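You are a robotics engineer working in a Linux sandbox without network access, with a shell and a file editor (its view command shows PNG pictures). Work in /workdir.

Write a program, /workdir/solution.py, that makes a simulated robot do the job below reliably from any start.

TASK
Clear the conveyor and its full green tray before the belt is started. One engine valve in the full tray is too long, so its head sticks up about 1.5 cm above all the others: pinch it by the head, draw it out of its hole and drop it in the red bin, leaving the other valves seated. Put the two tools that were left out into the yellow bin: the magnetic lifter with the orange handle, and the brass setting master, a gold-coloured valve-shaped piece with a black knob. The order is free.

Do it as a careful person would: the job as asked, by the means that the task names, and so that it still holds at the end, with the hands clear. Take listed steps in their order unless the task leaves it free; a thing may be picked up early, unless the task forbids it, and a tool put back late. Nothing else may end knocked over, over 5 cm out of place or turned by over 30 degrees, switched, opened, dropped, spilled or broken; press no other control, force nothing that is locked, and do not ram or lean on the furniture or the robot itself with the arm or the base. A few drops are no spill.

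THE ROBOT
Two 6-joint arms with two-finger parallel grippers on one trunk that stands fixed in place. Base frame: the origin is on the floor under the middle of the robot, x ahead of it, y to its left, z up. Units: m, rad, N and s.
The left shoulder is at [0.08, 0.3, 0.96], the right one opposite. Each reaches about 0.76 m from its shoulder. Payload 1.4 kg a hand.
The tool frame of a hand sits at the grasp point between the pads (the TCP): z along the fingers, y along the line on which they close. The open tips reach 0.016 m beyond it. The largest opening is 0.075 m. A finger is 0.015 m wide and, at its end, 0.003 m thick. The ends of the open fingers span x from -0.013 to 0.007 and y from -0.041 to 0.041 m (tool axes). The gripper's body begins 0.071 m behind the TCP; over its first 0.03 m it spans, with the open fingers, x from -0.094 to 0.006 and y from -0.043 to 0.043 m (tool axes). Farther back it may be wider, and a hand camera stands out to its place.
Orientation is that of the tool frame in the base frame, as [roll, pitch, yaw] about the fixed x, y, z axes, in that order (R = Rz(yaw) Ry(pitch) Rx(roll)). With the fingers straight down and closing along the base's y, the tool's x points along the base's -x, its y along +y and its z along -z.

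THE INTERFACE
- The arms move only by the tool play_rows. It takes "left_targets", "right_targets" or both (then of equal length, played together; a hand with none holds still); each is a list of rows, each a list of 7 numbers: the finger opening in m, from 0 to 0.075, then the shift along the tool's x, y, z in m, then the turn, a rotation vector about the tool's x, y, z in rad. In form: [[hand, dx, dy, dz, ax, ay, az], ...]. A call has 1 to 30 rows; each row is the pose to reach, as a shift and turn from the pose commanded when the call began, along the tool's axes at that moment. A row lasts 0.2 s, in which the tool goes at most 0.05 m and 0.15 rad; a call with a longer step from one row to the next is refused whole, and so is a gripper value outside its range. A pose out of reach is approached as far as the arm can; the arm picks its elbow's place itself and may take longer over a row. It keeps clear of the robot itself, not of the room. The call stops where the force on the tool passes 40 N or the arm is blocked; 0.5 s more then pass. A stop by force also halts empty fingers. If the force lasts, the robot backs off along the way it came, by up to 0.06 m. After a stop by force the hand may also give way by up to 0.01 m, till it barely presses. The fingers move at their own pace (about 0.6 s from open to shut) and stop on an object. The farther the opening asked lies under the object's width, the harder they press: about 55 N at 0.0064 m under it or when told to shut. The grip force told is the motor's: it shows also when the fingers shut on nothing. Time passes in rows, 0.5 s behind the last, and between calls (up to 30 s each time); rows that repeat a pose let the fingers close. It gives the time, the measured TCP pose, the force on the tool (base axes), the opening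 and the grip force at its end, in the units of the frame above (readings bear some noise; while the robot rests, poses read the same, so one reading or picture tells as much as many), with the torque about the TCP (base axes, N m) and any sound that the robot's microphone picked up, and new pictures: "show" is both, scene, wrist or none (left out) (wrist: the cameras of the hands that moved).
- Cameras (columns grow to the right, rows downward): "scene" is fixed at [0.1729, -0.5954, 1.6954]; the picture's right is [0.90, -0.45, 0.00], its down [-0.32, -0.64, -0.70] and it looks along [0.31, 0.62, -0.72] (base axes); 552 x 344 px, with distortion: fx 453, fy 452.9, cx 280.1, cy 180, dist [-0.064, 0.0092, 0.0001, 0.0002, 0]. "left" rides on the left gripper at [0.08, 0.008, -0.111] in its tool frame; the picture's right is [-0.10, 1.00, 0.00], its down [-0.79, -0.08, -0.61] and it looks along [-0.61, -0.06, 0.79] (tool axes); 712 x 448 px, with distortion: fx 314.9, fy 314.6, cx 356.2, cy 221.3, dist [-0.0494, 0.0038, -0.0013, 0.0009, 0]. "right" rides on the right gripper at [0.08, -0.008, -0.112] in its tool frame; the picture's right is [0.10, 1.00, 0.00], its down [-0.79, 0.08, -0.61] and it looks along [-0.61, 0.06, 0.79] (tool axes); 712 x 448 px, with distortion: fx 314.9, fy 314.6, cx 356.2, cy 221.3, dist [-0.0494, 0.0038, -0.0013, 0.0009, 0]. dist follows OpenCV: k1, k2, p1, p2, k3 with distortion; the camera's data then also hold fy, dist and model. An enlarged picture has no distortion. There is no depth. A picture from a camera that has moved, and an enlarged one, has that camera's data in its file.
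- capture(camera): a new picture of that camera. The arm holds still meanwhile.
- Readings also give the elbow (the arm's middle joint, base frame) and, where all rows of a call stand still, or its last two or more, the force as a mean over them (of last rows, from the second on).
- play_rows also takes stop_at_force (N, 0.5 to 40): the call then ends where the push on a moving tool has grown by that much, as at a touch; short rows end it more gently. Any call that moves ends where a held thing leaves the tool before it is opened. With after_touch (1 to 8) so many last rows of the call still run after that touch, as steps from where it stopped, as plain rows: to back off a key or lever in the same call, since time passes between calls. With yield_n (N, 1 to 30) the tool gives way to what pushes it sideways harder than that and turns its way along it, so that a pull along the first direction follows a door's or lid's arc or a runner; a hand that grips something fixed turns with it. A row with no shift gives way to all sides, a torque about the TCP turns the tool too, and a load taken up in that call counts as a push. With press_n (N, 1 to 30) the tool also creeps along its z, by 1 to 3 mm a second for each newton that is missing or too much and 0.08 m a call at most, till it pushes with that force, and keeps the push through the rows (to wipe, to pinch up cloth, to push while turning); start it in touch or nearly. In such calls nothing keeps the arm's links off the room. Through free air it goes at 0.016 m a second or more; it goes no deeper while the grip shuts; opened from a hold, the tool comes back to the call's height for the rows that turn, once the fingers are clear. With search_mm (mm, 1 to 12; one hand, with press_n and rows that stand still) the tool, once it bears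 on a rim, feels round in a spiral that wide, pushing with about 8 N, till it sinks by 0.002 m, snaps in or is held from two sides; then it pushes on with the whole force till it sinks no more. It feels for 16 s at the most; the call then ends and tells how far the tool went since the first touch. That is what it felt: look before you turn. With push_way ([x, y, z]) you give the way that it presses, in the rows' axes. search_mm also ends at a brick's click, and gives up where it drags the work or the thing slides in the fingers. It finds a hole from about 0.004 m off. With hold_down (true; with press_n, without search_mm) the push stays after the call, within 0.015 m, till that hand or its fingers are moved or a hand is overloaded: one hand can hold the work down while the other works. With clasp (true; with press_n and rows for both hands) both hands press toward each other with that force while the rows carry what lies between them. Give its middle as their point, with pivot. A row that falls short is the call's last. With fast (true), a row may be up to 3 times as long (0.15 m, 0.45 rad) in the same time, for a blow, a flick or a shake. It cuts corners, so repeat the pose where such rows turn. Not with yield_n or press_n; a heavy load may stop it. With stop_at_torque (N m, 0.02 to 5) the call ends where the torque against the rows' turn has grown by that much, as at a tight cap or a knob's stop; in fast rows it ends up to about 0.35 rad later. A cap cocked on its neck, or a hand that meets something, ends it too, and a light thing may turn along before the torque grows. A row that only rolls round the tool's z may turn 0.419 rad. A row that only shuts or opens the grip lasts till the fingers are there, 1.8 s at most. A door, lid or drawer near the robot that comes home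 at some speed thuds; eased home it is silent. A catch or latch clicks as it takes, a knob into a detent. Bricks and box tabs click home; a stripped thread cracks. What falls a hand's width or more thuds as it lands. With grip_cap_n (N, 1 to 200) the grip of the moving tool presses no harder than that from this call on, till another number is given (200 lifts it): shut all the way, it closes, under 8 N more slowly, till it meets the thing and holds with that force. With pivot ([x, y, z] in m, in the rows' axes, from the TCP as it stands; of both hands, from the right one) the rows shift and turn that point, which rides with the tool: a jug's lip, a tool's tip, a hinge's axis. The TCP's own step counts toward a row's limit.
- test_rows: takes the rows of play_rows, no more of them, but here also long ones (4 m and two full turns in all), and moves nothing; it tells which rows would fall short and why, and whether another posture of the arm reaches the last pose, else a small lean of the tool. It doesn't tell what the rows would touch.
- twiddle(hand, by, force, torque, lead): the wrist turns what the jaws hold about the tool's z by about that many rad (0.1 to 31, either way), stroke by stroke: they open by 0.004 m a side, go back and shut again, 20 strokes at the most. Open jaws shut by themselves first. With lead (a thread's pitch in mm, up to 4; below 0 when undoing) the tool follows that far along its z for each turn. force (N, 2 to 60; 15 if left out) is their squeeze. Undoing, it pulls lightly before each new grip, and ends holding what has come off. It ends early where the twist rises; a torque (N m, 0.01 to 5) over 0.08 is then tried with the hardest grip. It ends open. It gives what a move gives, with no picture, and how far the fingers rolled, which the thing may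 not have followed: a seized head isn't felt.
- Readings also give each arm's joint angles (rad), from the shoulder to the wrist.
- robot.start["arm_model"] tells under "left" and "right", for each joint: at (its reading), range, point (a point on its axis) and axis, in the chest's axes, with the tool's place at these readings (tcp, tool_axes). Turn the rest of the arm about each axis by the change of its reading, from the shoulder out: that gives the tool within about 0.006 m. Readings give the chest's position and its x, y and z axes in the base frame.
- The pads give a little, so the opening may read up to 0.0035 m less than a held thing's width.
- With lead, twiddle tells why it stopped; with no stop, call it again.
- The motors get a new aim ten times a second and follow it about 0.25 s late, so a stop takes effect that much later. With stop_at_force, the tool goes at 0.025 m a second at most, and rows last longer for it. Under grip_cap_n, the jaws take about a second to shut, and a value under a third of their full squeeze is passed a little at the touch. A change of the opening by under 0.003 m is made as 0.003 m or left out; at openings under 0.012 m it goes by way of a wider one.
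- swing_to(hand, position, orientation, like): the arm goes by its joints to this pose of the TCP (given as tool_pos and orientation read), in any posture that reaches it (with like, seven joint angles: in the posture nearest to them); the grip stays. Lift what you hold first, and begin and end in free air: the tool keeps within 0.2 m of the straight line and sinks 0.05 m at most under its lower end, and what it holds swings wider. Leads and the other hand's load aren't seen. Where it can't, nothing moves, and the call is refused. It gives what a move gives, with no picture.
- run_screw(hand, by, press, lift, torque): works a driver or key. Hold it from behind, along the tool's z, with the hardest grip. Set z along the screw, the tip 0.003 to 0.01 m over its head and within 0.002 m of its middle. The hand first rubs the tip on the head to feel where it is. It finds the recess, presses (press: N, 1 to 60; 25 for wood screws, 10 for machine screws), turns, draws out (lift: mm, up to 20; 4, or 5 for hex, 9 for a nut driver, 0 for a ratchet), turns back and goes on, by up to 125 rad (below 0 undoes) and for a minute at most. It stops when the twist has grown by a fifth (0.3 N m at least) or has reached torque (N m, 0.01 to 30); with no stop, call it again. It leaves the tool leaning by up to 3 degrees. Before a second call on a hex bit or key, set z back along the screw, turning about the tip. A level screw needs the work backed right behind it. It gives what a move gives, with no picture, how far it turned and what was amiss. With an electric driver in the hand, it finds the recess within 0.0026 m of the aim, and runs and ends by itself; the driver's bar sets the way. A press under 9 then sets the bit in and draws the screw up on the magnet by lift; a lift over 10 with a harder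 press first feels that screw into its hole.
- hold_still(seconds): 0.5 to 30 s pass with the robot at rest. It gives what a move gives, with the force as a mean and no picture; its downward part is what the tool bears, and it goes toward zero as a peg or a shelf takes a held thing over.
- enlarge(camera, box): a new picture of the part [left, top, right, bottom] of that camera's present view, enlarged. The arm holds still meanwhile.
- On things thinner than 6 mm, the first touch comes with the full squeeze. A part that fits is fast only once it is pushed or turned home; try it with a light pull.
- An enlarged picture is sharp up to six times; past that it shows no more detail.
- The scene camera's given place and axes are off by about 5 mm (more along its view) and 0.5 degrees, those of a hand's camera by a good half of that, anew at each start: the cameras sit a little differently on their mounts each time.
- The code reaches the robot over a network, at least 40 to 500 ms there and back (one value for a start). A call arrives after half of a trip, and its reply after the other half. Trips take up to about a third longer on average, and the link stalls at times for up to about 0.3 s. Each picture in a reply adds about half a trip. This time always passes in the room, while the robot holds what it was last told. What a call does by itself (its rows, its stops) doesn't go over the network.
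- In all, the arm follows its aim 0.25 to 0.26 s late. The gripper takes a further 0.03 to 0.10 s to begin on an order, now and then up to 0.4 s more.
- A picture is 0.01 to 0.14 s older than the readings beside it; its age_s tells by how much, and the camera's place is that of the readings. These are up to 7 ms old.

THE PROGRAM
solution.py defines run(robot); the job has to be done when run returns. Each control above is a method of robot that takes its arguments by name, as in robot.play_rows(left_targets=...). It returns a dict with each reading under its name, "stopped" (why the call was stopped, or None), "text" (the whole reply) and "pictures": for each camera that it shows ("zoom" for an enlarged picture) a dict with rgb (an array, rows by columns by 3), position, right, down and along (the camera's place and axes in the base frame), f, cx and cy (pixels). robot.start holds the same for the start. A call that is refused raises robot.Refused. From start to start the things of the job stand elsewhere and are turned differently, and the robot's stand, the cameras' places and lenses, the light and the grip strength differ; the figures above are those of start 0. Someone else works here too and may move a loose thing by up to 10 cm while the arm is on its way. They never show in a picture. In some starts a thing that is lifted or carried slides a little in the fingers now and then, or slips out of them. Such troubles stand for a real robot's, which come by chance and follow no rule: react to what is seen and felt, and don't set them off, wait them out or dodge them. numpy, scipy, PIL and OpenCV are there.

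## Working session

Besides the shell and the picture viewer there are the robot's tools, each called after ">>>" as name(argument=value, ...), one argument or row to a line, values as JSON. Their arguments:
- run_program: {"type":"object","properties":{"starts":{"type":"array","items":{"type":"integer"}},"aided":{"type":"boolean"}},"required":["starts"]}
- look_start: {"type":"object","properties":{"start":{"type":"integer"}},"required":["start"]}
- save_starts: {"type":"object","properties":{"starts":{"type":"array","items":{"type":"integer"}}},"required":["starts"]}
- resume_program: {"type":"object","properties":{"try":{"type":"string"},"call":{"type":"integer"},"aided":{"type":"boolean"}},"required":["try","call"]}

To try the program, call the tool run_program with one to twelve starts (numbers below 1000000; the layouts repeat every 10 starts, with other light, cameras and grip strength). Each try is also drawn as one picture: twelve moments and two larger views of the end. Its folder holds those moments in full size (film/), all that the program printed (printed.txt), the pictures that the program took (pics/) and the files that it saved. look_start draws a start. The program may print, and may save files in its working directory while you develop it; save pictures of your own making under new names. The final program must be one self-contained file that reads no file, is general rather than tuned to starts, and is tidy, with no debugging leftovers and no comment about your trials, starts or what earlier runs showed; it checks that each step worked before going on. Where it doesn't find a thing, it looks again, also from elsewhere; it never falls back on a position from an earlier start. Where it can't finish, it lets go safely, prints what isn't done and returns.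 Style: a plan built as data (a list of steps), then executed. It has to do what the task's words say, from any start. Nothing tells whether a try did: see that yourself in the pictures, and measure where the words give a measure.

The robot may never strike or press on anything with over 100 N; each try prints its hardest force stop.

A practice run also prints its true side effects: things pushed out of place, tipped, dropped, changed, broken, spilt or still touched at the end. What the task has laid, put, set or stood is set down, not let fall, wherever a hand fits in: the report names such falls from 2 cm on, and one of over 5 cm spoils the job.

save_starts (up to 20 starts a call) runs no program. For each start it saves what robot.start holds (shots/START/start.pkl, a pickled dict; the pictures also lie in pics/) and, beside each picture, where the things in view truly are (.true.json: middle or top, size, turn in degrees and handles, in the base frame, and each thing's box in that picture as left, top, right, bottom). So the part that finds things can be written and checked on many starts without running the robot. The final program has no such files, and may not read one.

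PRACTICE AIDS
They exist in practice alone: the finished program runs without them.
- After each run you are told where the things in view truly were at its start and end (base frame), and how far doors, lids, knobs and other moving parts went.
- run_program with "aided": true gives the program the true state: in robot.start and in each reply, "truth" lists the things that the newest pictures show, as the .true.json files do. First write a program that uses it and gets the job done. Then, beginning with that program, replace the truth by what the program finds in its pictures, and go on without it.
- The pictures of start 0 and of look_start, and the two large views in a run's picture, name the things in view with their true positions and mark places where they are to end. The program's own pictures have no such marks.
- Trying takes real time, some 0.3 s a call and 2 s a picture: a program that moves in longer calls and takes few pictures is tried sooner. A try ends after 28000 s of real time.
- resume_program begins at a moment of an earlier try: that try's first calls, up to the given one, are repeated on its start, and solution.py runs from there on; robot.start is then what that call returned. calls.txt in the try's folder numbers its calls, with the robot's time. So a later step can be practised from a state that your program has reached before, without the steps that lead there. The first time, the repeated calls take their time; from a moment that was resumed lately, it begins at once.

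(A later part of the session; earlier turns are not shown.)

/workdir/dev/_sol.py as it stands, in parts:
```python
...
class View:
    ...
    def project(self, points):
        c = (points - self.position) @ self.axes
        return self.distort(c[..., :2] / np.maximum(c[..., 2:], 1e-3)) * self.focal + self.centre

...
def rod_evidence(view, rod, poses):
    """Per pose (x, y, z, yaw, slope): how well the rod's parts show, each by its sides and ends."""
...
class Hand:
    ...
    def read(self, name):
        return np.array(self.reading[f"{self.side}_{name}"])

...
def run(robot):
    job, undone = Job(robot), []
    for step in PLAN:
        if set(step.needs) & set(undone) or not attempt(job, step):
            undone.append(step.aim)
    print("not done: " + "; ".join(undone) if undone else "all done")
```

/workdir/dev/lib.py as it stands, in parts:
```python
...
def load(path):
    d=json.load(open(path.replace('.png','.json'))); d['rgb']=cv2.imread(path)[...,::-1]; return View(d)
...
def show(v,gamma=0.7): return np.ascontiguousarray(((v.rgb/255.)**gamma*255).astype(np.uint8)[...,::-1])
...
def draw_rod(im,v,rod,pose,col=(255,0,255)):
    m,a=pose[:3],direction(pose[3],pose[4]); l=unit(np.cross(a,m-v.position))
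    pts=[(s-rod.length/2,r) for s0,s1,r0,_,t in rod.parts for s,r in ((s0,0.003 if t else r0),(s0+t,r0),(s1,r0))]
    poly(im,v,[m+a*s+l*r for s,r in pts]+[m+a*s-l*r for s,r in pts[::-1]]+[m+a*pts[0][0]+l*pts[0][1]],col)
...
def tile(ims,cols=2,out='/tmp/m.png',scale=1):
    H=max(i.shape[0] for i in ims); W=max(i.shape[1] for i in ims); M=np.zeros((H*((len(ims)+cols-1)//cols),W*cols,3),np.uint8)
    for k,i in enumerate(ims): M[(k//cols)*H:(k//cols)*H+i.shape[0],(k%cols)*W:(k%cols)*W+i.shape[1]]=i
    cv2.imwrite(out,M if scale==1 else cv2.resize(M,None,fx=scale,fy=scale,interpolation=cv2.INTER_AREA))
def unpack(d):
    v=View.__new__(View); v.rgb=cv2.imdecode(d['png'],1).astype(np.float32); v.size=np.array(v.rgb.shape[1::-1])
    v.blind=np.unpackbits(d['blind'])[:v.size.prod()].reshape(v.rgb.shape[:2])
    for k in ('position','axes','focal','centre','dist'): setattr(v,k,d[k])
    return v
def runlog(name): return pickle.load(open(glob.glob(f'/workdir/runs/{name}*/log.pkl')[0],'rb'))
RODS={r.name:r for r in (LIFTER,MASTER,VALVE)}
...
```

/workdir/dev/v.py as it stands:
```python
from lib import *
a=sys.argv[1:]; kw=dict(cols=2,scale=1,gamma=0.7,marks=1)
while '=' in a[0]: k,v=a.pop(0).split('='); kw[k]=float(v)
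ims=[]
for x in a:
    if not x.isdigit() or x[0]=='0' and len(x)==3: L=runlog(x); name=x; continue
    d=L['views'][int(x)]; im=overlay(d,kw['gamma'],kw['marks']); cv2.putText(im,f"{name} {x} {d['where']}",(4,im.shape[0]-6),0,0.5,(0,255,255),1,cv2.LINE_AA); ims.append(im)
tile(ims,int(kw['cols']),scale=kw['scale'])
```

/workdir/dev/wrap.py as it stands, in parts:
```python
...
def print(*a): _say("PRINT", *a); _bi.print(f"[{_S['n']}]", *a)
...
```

View /tmp/m.png

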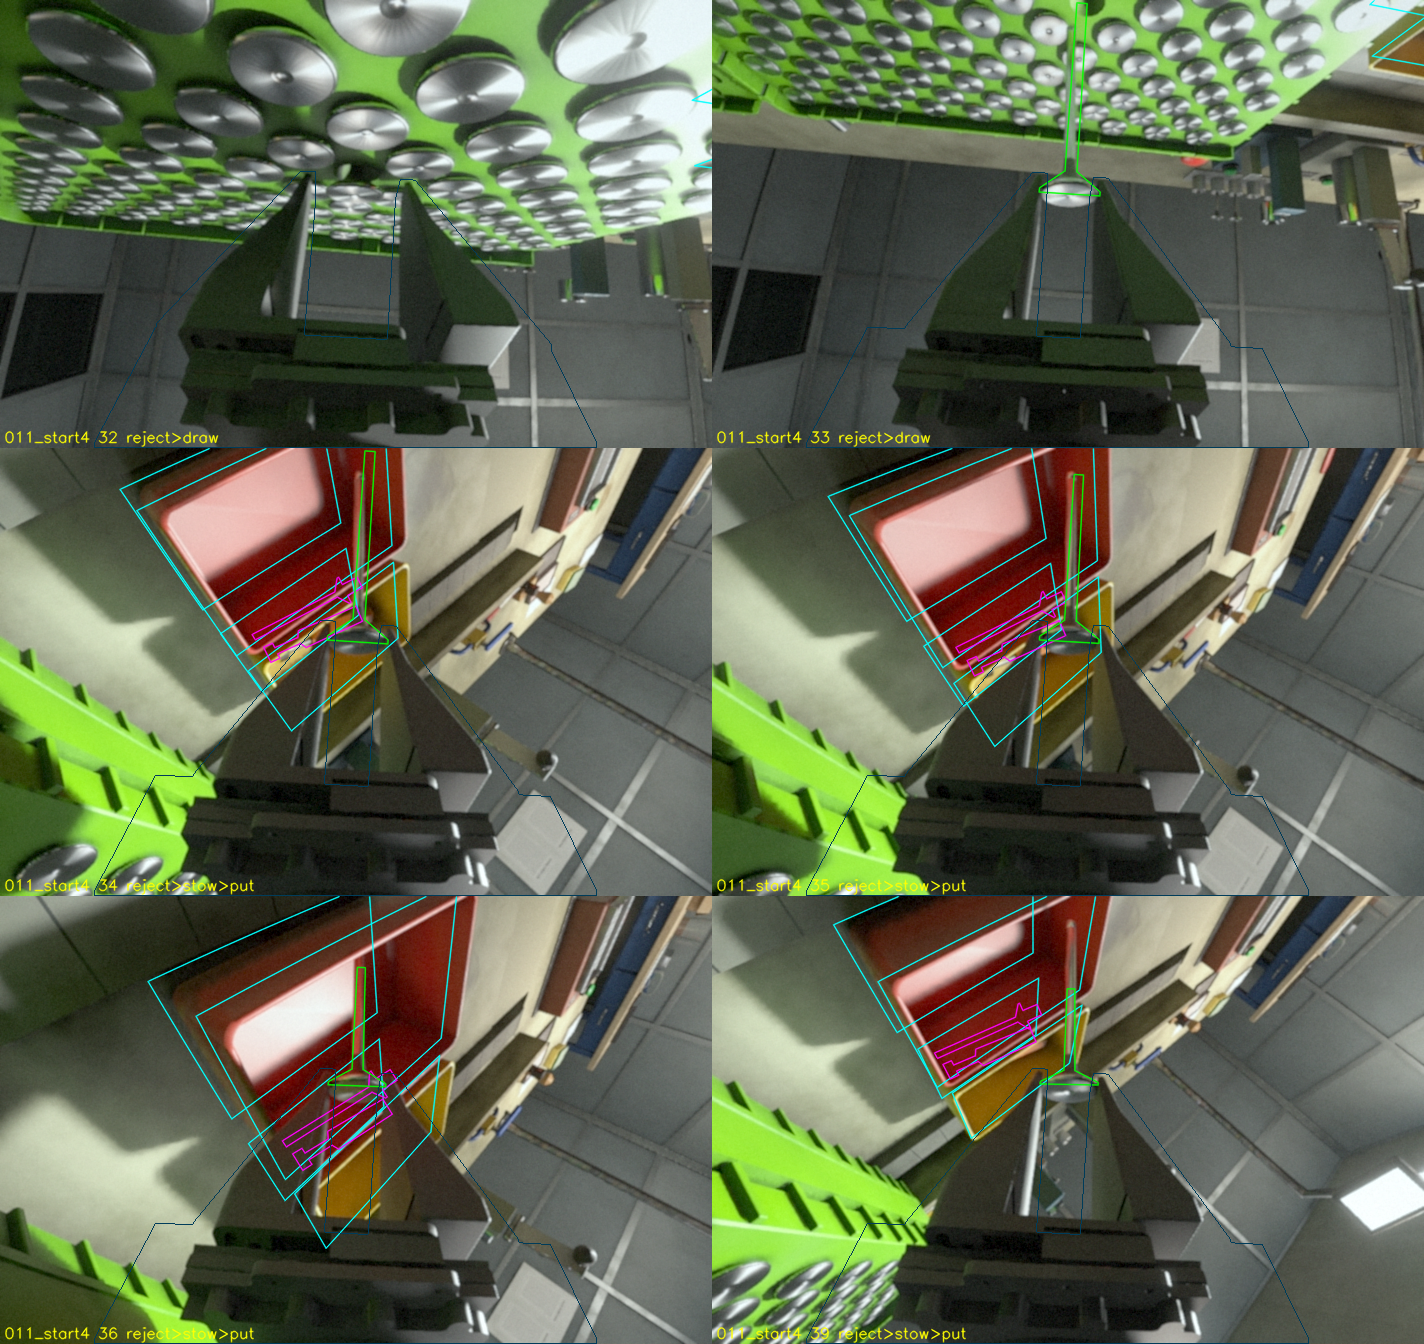

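```bash
cd /workdir; for s in 3 2 6; do echo == $s; awk '/reject>draw/{f=1} f' runs/011_start$s/dbg.txt | grep -v "lock\|holes\|find_long\|settle\|  File\|\^" | cut -c1-150 | head -60 | tail -48; done
```

```text
== 3
[ 94  240.7] plan_release [ 1.3598  0.8221  1.4867  0.0114 -0.0016  0.    ] axis [ 0.35 -0.7   0.62] 5.96
[ 95  249.6]   truth long engine valve [0.465, 0.168, 0.94] -163.0 51
[ 96  250.8]   truth long engine valve [0.461, 0.171, 0.922] -163.0 53
[ 97  251.7] view 34 reject>stow>put [0.4797 0.129  0.9645] 0.0259
[ 97  251.7] fit_bin 0 [0.485  0.1793 1.5835] 0.84
[ 97  251.7] fit_bin 2 [0.6127 0.14   1.5344] 0.49
[ 97  251.7] fit_rod long v [ 0.0291  0.0587  0.     -2.1115  0.    ] 0.75
[ 97  251.7] load [0.0291 0.     0.0587] [-0.5148 -0.     -0.8573] world [0.4598 0.1755 0.9228]
[ 97  251.7] plan_release [1.3229 0.8246 1.5255 0.0136 0.0001 0.0001] axis [ 0.35 -0.72  0.6 ] 5.67
[ 98  258.4]   truth long engine valve [0.468, 0.177, 0.918] -166.0 54
[ 99  259.3]   truth long engine valve [0.468, 0.175, 0.913] -166.0 54
[100  260.2] view 35 reject>stow>put [0.4855 0.1319 0.9539] 0.0259
[100  260.2] fit_bin 0 [0.4859 0.179  1.5877] 0.8
[100  260.2] fit_bin 2 [0.6144 0.1398 1.5404] 0.45
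[100  260.2] fit_rod long v [ 0.0287  0.0572  0.     -2.1321  0.    ] 0.77
[100  260.2] load [0.0287 0.     0.0572] [-0.5323 -0.     -0.8465] world [0.4675 0.1786 0.914 ]
[100  260.2] plan_release [ 1.3178  0.8162  1.5411  0.0145  0.0002 -0.    ] axis [ 0.36 -0.72  0.59] 5.51
[101  267.6]   truth long engine valve [0.484, 0.188, 0.853] -167.0 54
[102  268.6]   truth long engine valve [0.484, 0.189, 0.846] -167.0 54
[103  269.5] view 36 reject>stow>put [0.5016 0.1457 0.8868] 0.0259
[103  269.5] fit_bin 0 [0.4855 0.1811 1.5955] 0.61
[103  269.5] fit_bin 2 [0.6145 0.14   1.5586] 0.27
[103  269.5] fit_rod long v [ 0.0311  0.0558  0.     -2.1766  0.    ] 0.59
[103  269.5] load [ 0.0311 -0.      0.0558] [-0.5695 -0.     -0.822 ] world [0.4813 0.1921 0.8478]
[104  272.8]   truth long engine valve [0.483, 0.201, 0.817] 45.0 84
[104  272.8] grip 0.0359 -> 0.0358 0.0
[106  275.6] view 37 reject>stow [0.4856 0.1349 0.959 ] 0.0358
[106  275.6] fit_rod long v [0.6582 0.4237 0.8135 1.6076 0.102 ] 0.61
[106  275.6] fit_rod long v [ 0.4838  0.2056  0.8175 -0.7791  0.102 ] 0.6
[106  275.6] PRINT drop the long valve into the red bin: the long valve did not end in the red bin
[121  323.6] view 44 reject>stow>find_rod>outlooks [0.5089 0.2455 0.9472] 0.0358
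[121  323.6] fit_bin 0 [0.4897 0.1821 1.6124] 0.65
[121  323.6] fit_bin 2 [0.6094 0.1384 1.5385] 0.2
[121  323.6] fit_rod long v [0.6801 0.5583 0.8135 1.8084 0.102 ] 0.56
[121  323.6] fit_rod long v [ 0.4847  0.2061  0.8175 -0.771   0.102 ] 0.55
[121  323.6] plan_grasp right [ 0.0837  0.0088 -0.5926 -1.     -1.      0.0356] 505.97
[121  323.6] plan_release [ 1.366   0.8295 -0.0767 -0.0008 -0.0028  0.0002] axis [0.14 0.96 0.23] 1.56
[121  323.6] plan_grasp right [ 0.0844  0.0063  0.7    -0.8005  1.      0.0294] 531.45
[121  323.6] plan_release [ 0.6362  0.5819  1.6563  0.0038 -0.0149 -0.0026] axis [-0.12  0.86 -0.5 ] 7.18
[121  323.6] PRINT drop the long valve into the red bin: the long valve lies where the fingers cannot take it
[136  384.9] Traceback (most recent call last):
    try: _run(_Rob(robot))
    if set(step.needs) & set(undone) or not attempt(job, step):
    step.action(job, *step.arguments)
    self.stow(side, VALVE, colour)
    self.find_rod(hand, rod)
    for view in self.outlooks(hand, np.r_[likely[:2], BELT_Z]):
    self.go(hand, joints)
== 2
[ 91  234.1] view 30 reject>draw [ 0.5762 -0.2463  0.9926] 0.0441
[ 96  239.0] view 31 reject>draw [ 0.5762 -0.2482  0.9634] 0.0441
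[ 98  241.1]   truth green parts tray [0.547, -0.297, 0.881] 180.0 0
[102  244.7] view 32 reject>draw [ 0.5778 -0.2487  0.9471] 0.0441
[103  246.3] grip 0 -> 0.0261 53.1
[104  248.2]   truth long engine valve [0.581, -0.239, 0.912] -178.0 1
[105  250.0]   truth long engine valve [0.582, -0.238, 0.94] -178.0 1
[106  252.4]   truth long engine valve [0.583, -0.238, 0.983] -179.0 1
[107  254.0]   truth long engine valve [0.559, -0.241, 0.999] -179.0 2
[108  254.8] view 33 reject>draw [ 0.5564 -0.2514  1.0666] 0.0261
[108  254.8] fit_rod long v [ 0.0274  0.056   0.     -2.16    0.    ] 0.37
[108  254.8] load [ 0.0274 -0.      0.056 ] [-0.5557 -0.     -0.8314] world [ 0.5624 -0.2514  1.0045]
[108  254.8] plan_release [ 1.4342  0.6132  1.9769  0.0168 -0.0026  0.0001] axis [ 0.42 -0.72  0.55] 5.56
[109  263.4]   truth long engine valve [0.465, 0.126, 0.927] 175.0 54
[110  264.4]   truth long engine valve [0.462, 0.13, 0.917] 175.0 55
[111  265.2] view 34 reject>stow>put [0.4827 0.0793 0.9624] 0.0261
[111  265.2] fit_bin 0 [0.4892 0.1251 1.587 ] 0.75
[111  265.2] fit_bin 2 [0.6187 0.0517 1.5926] 0.27
[111  265.2] fit_rod long v [ 0.0285  0.0573  0.     -2.1429  0.    ] 0.73
[111  265.2] load [0.0285 0.     0.0573] [-0.5414 -0.     -0.8408] world [0.4628 0.1246 0.9219]
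[111  265.2] plan_release [ 1.3958  0.6134  1.9595  0.0161 -0.0013 -0.0001] axis [ 0.38 -0.73  0.57] 5.52
[112  271.4]   truth long engine valve [0.468, 0.135, 0.907] 175.0 56
[113  272.2]   truth long engine valve [0.468, 0.135, 0.904] 174.0 56
[114  273.2]   truth long engine valve [0.471, 0.135, 0.914] 174.0 55
[115  274.0] view 35 reject>stow>put [0.49   0.0831 0.9597] 0.0261
[115  274.0] fit_bin 0 [0.4914 0.1297 1.5416] 0.72
[115  274.0] fit_bin 2 [0.6021 0.0516 1.6345] 0.25
[115  274.0] fit_rod long v [ 0.0284  0.0571  0.     -2.1326  0.    ] 0.73
[115  274.0] load [0.0284 0.     0.0571] [-0.5327 -0.     -0.8463] world [0.4715 0.1288 0.9192]
[115  274.0] plan_release [ 1.3924  0.6528  1.9063  0.017  -0.002   0.    ] axis [ 0.38 -0.73  0.57] 5.47
[116  281.2]   truth long engine valve [0.495, 0.151, 0.849] 177.0 55
[117  282.1]   truth long engine valve [0.491, 0.152, 0.841] 178.0 56
[118  282.9] view 36 reject>stow>put [0.5124 0.1014 0.8867] 0.0261
[118  282.9] fit_bin 0 [0.4924 0.1298 1.5509] 0.64
[118  282.9] fit_bin 2 [0.6089 0.0526 1.5958] 0.19
[118  282.9] fit_rod long v [ 0.0277  0.0582  0.     -2.1147  0.    ] 0.57
[118  282.9] load [0.0277 0.     0.0582] [-0.5175 -0.     -0.8557] world [0.4941 0.1481 0.8462]
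[119  286.2]   truth long engine valve [0.489, 0.158, 0.817] 38.0 84
[119  286.2] grip 0.0361 -> 0.036 0.1
[121  289.0] view 37 reject>stow [0.4924 0.0882 0.9524] 0.036
[121  289.0] fit_rod long v [ 0.5371 -0.0046  0.8135  1.6297  0.102 ] 0.61
[121  289.0] fit_rod long v [ 0.4948  0.1556  0.8175 -0.9299  0.102 ] 0.73
[121  289.0] fit_rod long v [0.6538 0.0576 0.8175 1.5282 0.102 ] 0.34
[123  298.4] PRINT all done
== 6
[107  261.2] fit_rod long v [ 0.0307  0.0567  0.     -2.1624  0.    ] 0.4
[107  261.2] load [0.0307 0.     0.0567] [-0.5577 -0.     -0.83  ] world [ 0.57   -0.2241  1.0036]
[107  261.2] plan_release [ 1.2978  0.7693  1.6339  0.0162 -0.0002 -0.    ] axis [ 0.37 -0.73  0.57] 5.66
[108  269.8]   truth long engine valve [0.47, 0.13, 0.936] -172.0 55
[109  270.8]   truth long engine valve [0.466, 0.131, 0.92] -172.0 56
[110  271.7] view 37 reject>stow>put [0.4872 0.1026 0.9634] 0.026
[110  271.7] fit_bin 0 [0.4907 0.1529 1.5678] 0.75
[110  271.7] fit_bin 2 [0.6135 0.1522 1.5872] 0.4
[110  271.7] fit_rod long v [ 0.0325  0.0554  0.     -2.1717  0.    ] 0.69
[110  271.7] load [ 0.0325 -0.      0.0554] [-0.5654 -0.     -0.8248] world [0.4668 0.1499 0.9251]
[110  271.7] plan_release [ 1.2995  0.758   1.6516  0.0167  0.0003 -0.0002] axis [ 0.38 -0.73  0.57] 5.48
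[111  277.2]   truth long engine valve [0.472, 0.139, 0.906] -172.0 56
[112  278.1]   truth long engine valve [0.473, 0.14, 0.91] -172.0 56
[113  278.9] view 38 reject>stow>put [0.4935 0.1114 0.9541] 0.026
[113  278.9] fit_bin 0 [0.491  0.1542 1.5595] 0.75
[113  278.9] fit_bin 2 [0.6197 0.1536 1.5744] 0.39
[113  278.9] fit_rod long v [ 0.0323  0.0556  0.     -2.1798  0.    ] 0.71
[113  278.9] load [ 0.0323 -0.      0.0556] [-0.572  -0.     -0.8202] world [0.4732 0.1588 0.9157]
[113  278.9] plan_release [1.3001 0.7413 1.6784 0.0168 0.     0.0001] axis [ 0.39 -0.73  0.56] 5.41
[114  286.2]   truth long engine valve [0.488, 0.15, 0.842] -174.0 56
[115  287.0]   truth long engine valve [0.49, 0.152, 0.841] -174.0 56
[116  287.9] view 39 reject>stow>put [0.5117 0.124  0.8863] 0.026
[116  287.9] fit_bin 0 [0.4934 0.1558 1.5583] 0.6
[116  287.9] fit_bin 2 [0.6153 0.157  1.5462] 0.39
[116  287.9] fit_rod long v [ 0.0332  0.0535  0.     -2.1853  0.    ] 0.63
[116  287.9] load [ 0.0332 -0.      0.0535] [-0.5765 -0.     -0.8171] world [0.4902 0.1701 0.8493]
[117  291.2]   truth long engine valve [0.475, 0.152, 0.817] -169.0 84
[117  291.2] grip 0.036 -> 0.0359 0.2
[119  294.0] view 40 reject>stow [0.4933 0.1122 0.9517] 0.0359
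[119  294.0] fit_rod long v [ 0.6716  0.3423  0.8135 -1.6903  0.102 ] 0.68
[119  294.0] fit_rod long v [ 0.4802  0.1749  0.8175 -0.9515  0.102 ] 0.62
[119  294.0] fit_rod long v [0.6572 0.1581 0.8175 1.5064 0.102 ] 0.31
[119  294.0] PRINT drop the long valve into the red bin: the long valve did not end in the red bin
[133  339.8] Traceback (most recent call last):
    try: _run(_Rob(robot))
    if set(step.needs) & set(undone) or not attempt(job, step):
    step.action(job, *step.arguments)
    self.stow(side, VALVE, colour)
    self.find_rod(hand, rod)
    for view in self.outlooks(hand, np.r_[likely[:2], BELT_Z]):
    self.go(hand, joints)
    hand.follow(plan_route(self.cell, hand, joints))
    self.play(np.c_[(p - p0) @ R0, rotation_vector(R0.T @ R)])
    self.reading = self.robot.play_rows(**{f"{self.side}_targets": rows}, **options)
    o = getattr(s.r, name)(**k); _S["n"] += 1; s.see(o)
    if old is None or np.abs(np.subtract(old["centre"], t["centre"])).max() > 0.0015: _say("  truth", t["name"], t["centre"], t["yaw"], t["tilt"])
KeyError: 'yaw'
```

```bash
cd /workdir/dev; python3 v.py marks=0 011_start3 37 44 011_start2 37 011_start6 40 011_start4 42 38
```

```text
(no output)
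```

View /tmp/m.png

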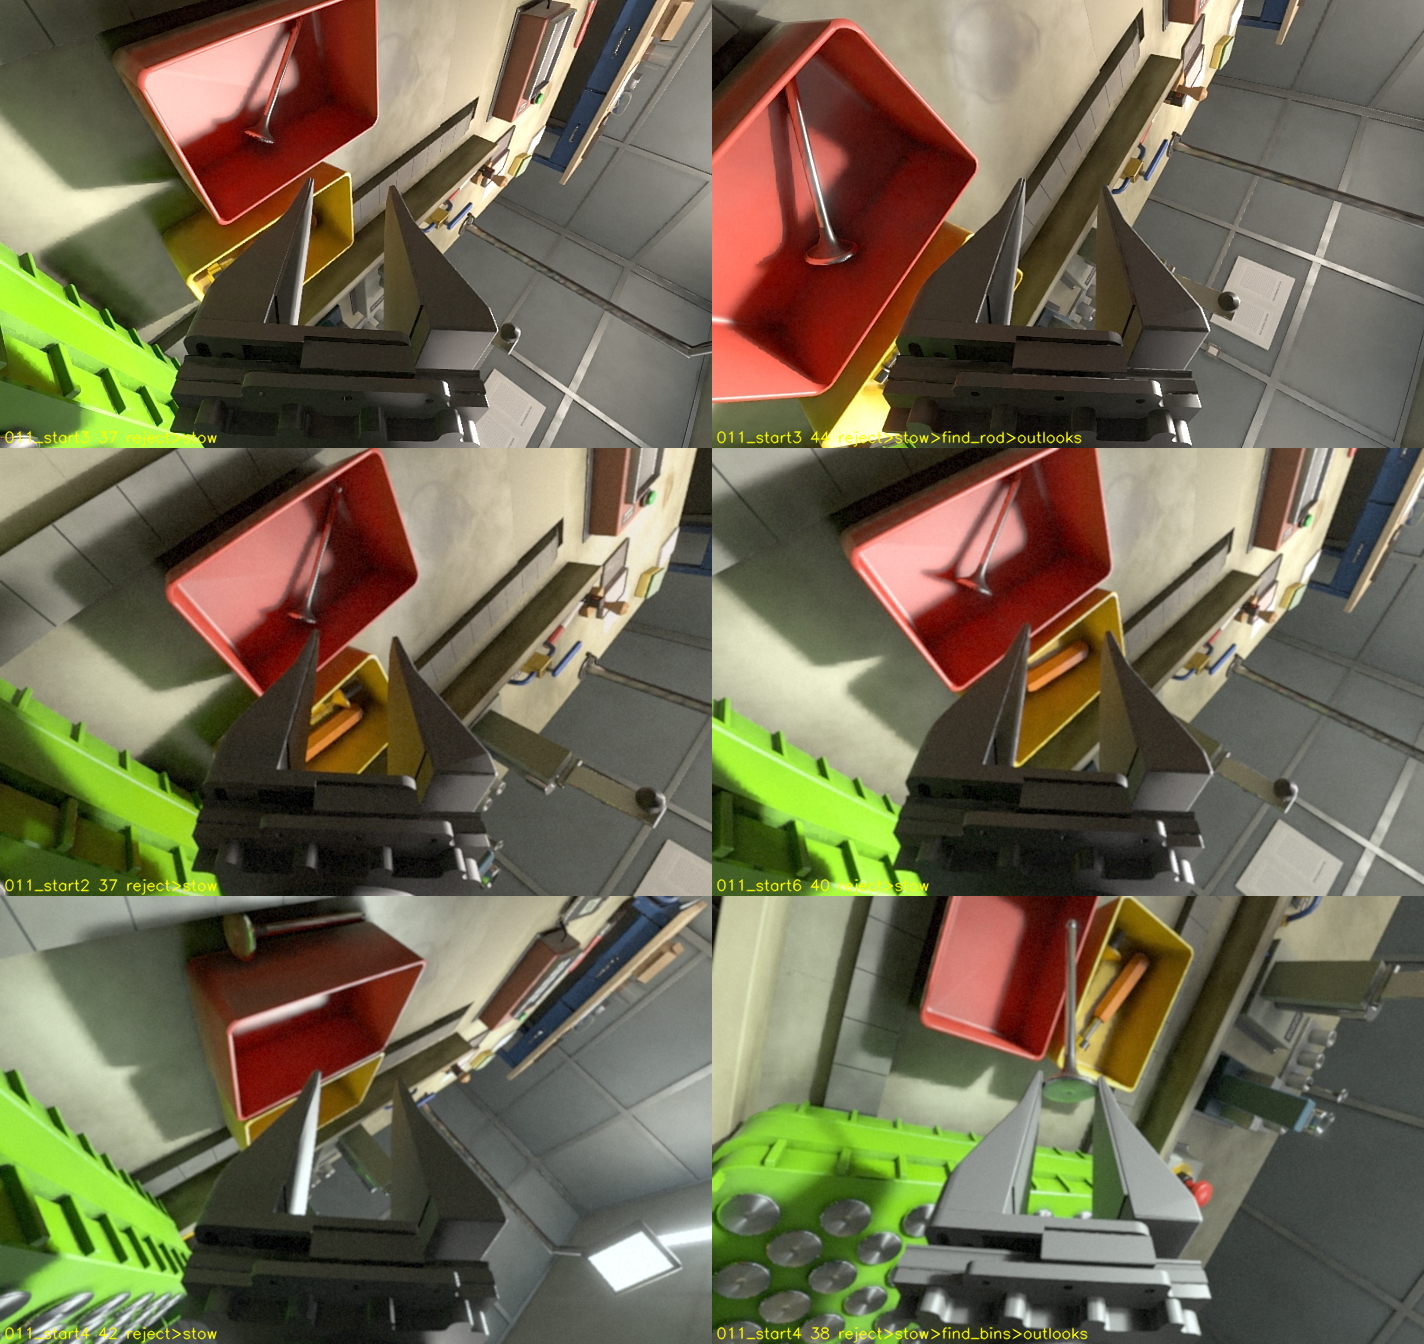

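```bash
cd /workdir/dev; python3 - <<'EOF'
s=open('ev.py').read()
s=s.replace("np.array(d['truth']['green parts tray']['centre'][:2])","np.array(LOGS[run]['views'][-1]['truth']['green parts tray']['centre'][:2])")
s=s.replace("t=d['truth'].get(TN.get(name,name));","t=d['truth'].get(TN.get(name,name),{'centre':[0,0,2]});")
open('ev.py','w').write(s)
EOF
for n in valve master lifter; do python3 ev.py $n 2>&1 | tail -10; done
```

```text
Traceback (most recent call last):
  File "/workdir/dev/ev.py", line 30, in <module>
    with Pool(2) as P: R=[x for o in P.map(work,jobs) for x in o]
                                     ~~~~~^^^^^^^^^^^
KeyError: 'green parts tray'
Traceback (most recent call last):
  File "/workdir/dev/ev.py", line 30, in <module>
    with Pool(2) as P: R=[x for o in P.map(work,jobs) for x in o]
                                     ~~~~~^^^^^^^^^^^
KeyError: 'green parts tray'
Traceback (most recent call last):
  File "/workdir/dev/ev.py", line 30, in <module>
    with Pool(2) as P: R=[x for o in P.map(work,jobs) for x in o]
                                     ~~~~~^^^^^^^^^^^
KeyError: 'green parts tray'
```

```bash
cd /workdir/dev; python3 - <<'EOF'
s=open('ev.py').read()
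s=s.replace("np.array(LOGS[run]['views'][-1]['truth']['green parts tray']['centre'][:2])","[0.547,-0.347+[0,0,.05,.1,.1,0,.05,.1,0,.05][int(run.split('start')[1])%10]]")
open('ev.py','w').write(s)
EOF
for n in valve master lifter; do python3 ev.py $n 2>&1 | tail -10; done
```

```text
16 views 17 s
belt TRUE 0 
   missed 
   false 0.72(10s2:6) 0.71(11s4:42) 0.68(11s6:40) 0.66(10s0:39) 0.64(11s3:6) 0.64(11s4:6) 0.63(11s4:49) 0.62(10s3:6) 0.61(10s0:6) 0.61(11s3:37)
red TRUE 5 0.58(11s3:44) 0.60(11s3:37) 0.62(10s0:39) 0.62(11s6:40) 0.73(11s2:37)
   missed 
   false 0.63(11s3:6) 0.63(11s4:6) 0.63(10s3:6) 0.63(10s0:6) 0.61(11s4:42) 0.61(11s2:6) 0.61(11s6:6) 0.57(10s2:6) 0.47(11s4:49) 0.43(10s2:44)
yellow TRUE 0 
   missed 
   false 0.68(11s3:6) 0.67(10s3:6) 0.64(11s4:6) 0.61(11s6:6) 0.59(10s0:6) 0.59(11s4:49) 0.59(10s2:6) 0.57(11s2:6) 0.34(11s2:37) 0.31(11s6:40)
47 views 40 s
belt TRUE 22 0.34(10s2:15) 0.35(11s6:7) 0.39(10s0:7) 0.39(11s2:7) 0.40(10s0:15) 0.56(10s3:11) 0.56(10s2:7) 0.57(10s3:6) 0.61(10s0:18) 0.62(11s2:16)
   missed 0.63(10s2:20) 0.62(10s2:24) 0.59(10s2:16) 0.44(10s2:6) 0.37(11s4:15)
   false 0.39(10s3:7) 0.38(11s3:7) 0.36(11s4:7) 0.32(11s6:25) 0.32(10s0:27) 0.31(10s3:19) 0.30(11s3:25) 0.30(11s2:15) 0.29(11s4:25) 0.28(10s0:17)
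red TRUE 0 
   missed 
   false 0.25(10s2:6) 0.24(11s2:24) 0.22(11s6:15) 0.21(10s0:26) 0.21(11s3:15) 0.21(11s6:24) 0.21(10s2:32) 0.20(11s3:24) 0.20(10s3:19) 0.20(10s2:16)
yellow TRUE 10 0.37(10s0:26) 0.38(11s4:24) 0.39(11s6:24) 0.41(11s3:24) 0.43(11s2:24) 0.51(11s6:25) 0.51(11s3:25) 0.52(11s4:25) 0.52(10s0:27) 0.54(11s2:25)
   missed 0.41(10s2:32)
   false 0.46(11s4:6) 0.45(10s3:20) 0.45(10s0:6) 0.45(11s6:6) 0.43(10s3:6) 0.43(11s3:6) 0.43(10s3:11) 0.43(11s6:16) 0.41(10s2:6) 0.40(11s6:15)
47 views 33 s
belt TRUE 8 0.57(10s3:7) 0.58(10s2:7) 0.61(10s3:11) 0.61(11s3:7) 0.62(11s6:7) 0.63(11s4:7) 0.65(11s2:7) 0.66(10s0:7)
   missed 
   false 0.33(10s3:20) 0.33(10s3:28) 0.33(10s0:18) 0.32(10s3:24) 0.32(10s3:32) 0.30(11s2:16) 0.29(10s2:20) 0.29(11s4:16) 0.28(11s6:16) 0.28(10s0:17)
red TRUE 0 
   missed 
   false 0.24(10s2:7) 0.23(11s6:25) 0.23(11s3:16) 0.22(10s0:15) 0.22(10s2:6) 0.21(11s3:6) 0.21(10s3:6) 0.21(11s2:24) 0.20(11s4:16) 0.20(11s3:7)
yellow TRUE 23 0.34(10s0:26) 0.41(11s2:24) 0.48(11s4:24) 0.50(11s3:24) 0.53(11s2:15) 0.54(11s6:24) 0.56(11s4:15) 0.58(11s6:15) 0.60(10s3:19) 0.60(11s4:25)
   missed 0.37(10s2:32)
   false 0.36(10s2:6) 0.21(10s0:7) 0.21(11s6:6) 0.21(11s6:7) 0.20(10s0:6) 0.20(10s0:18) 0.20(10s2:7) 0.20(10s2:16) 0.20(10s2:20) 0.20(10s2:24)
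```

```bash
cd /workdir/dev; cat > evv.py <<'EOF'
# evv.py valve false 1 n : draw top candidates
from lib import *
R=pickle.load(open(f'/tmp/ev_{sys.argv[1]}.pkl','rb')); ims=[]; L={}
for spec in sys.argv[2:]:
    kind,k,n=spec.split(':'); sel={'true':lambda x:x[4],'missed':lambda x:x[5] and not x[4],'false':lambda x:not x[4] and not x[5]}[kind]
    for x in sorted([x for x in R if x[3]==int(k) and sel(x)],key=lambda x:x[6],reverse=kind!='true')[:int(n)]:
        if x[0] not in L: L[x[0]]=runlog(x[0])
        v=unpack(L[x[0]]['views'][x[1]]['view']); im=show(v); draw_rod(im,v,RODS[x[2]],x[7],(255,255,0)); c=v.project(x[7][:3])
        im=cv2.warpAffine(im,np.array([[1.5,0,175-1.5*c[0]],[0,1.5,175-1.5*c[1]]]),(350,350),flags=cv2.INTER_CUBIC)
        cv2.putText(im,f"{kind} {x[0]}:{x[1]} {x[6]:.2f}",(4,344),0,0.5,(0,255,255),1,cv2.LINE_AA); ims.append(im)
tile(ims,4)
EOF
python3 evv.py valve false:0:4 false:1:4 false:2:3 true:1:5
```

```text
(no output)
```

View /tmp/m.png

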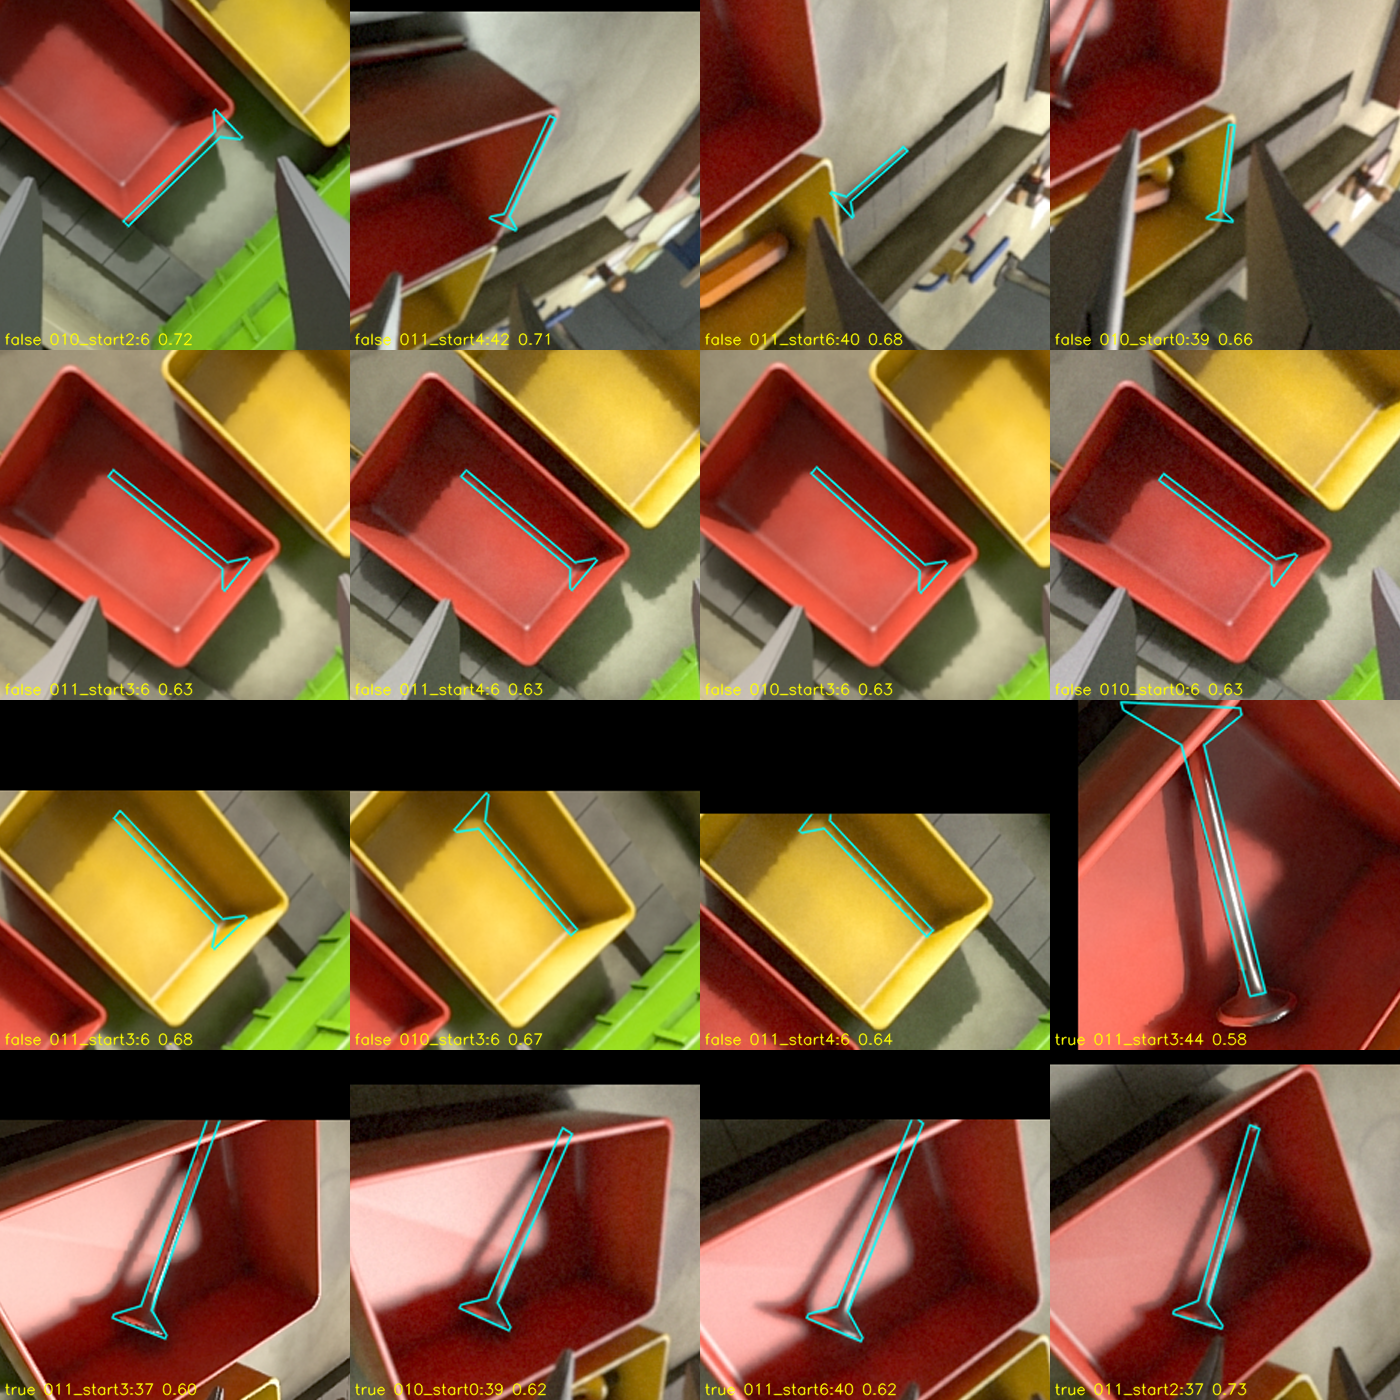

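```bash
cd /workdir/dev; cat > evp.py <<'EOF'
from lib import *
R=pickle.load(open(f'/tmp/ev_{sys.argv[1]}.pkl','rb')); L={}
old=_sol.agreement
def spy(e,piece,unseen=0.2):
    print('   ',' '.join(f"{int(p)}:{np.nanmean(e[0,piece==p]):.2f}" for p in np.unique(piece))); return old(e,piece,unseen)
_sol.agreement=spy
for spec in sys.argv[2:]:
    kind,k,n=spec.split(':'); sel={'true':lambda x:x[4],'missed':lambda x:x[5] and not x[4],'false':lambda x:not x[4] and not x[5]}[kind]
    for x in sorted([x for x in R if x[3]==int(k) and sel(x)],key=lambda x:x[6],reverse=kind!='true')[:int(n)]:
        if x[0] not in L: L[x[0]]=runlog(x[0])
        v=unpack(L[x[0]]['views'][x[1]]['view']); print(f"{kind:6s}{x[0]}:{x[1]:2d} {x[6]:.2f}",end=''); rod_evidence(v,RODS[x[2]],x[7][None])
EOF
python3 evp.py valve false:0:4 false:1:4 false:2:3 true:1:5 2>&1 | grep -v Warn;  python3 evp.py master false:0:3 false:2:5 true:0:12 true:2:10 2>&1 | grep -v "Warn\|print"; python3 evv.py master true:0:8 false:2:4 true:2:4
```

```text
Traceback (most recent call last):
  File "/workdir/dev/evp.py", line 3, in <module>
    old=_sol.agreement
        ^^^^
NameError: name '_sol' is not defined
Traceback (most recent call last):
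  File "/workdir/dev/evp.py", line 3, in <module>
    old=_sol.agreement
        ^^^^
NameError: name '_sol' is not defined
```

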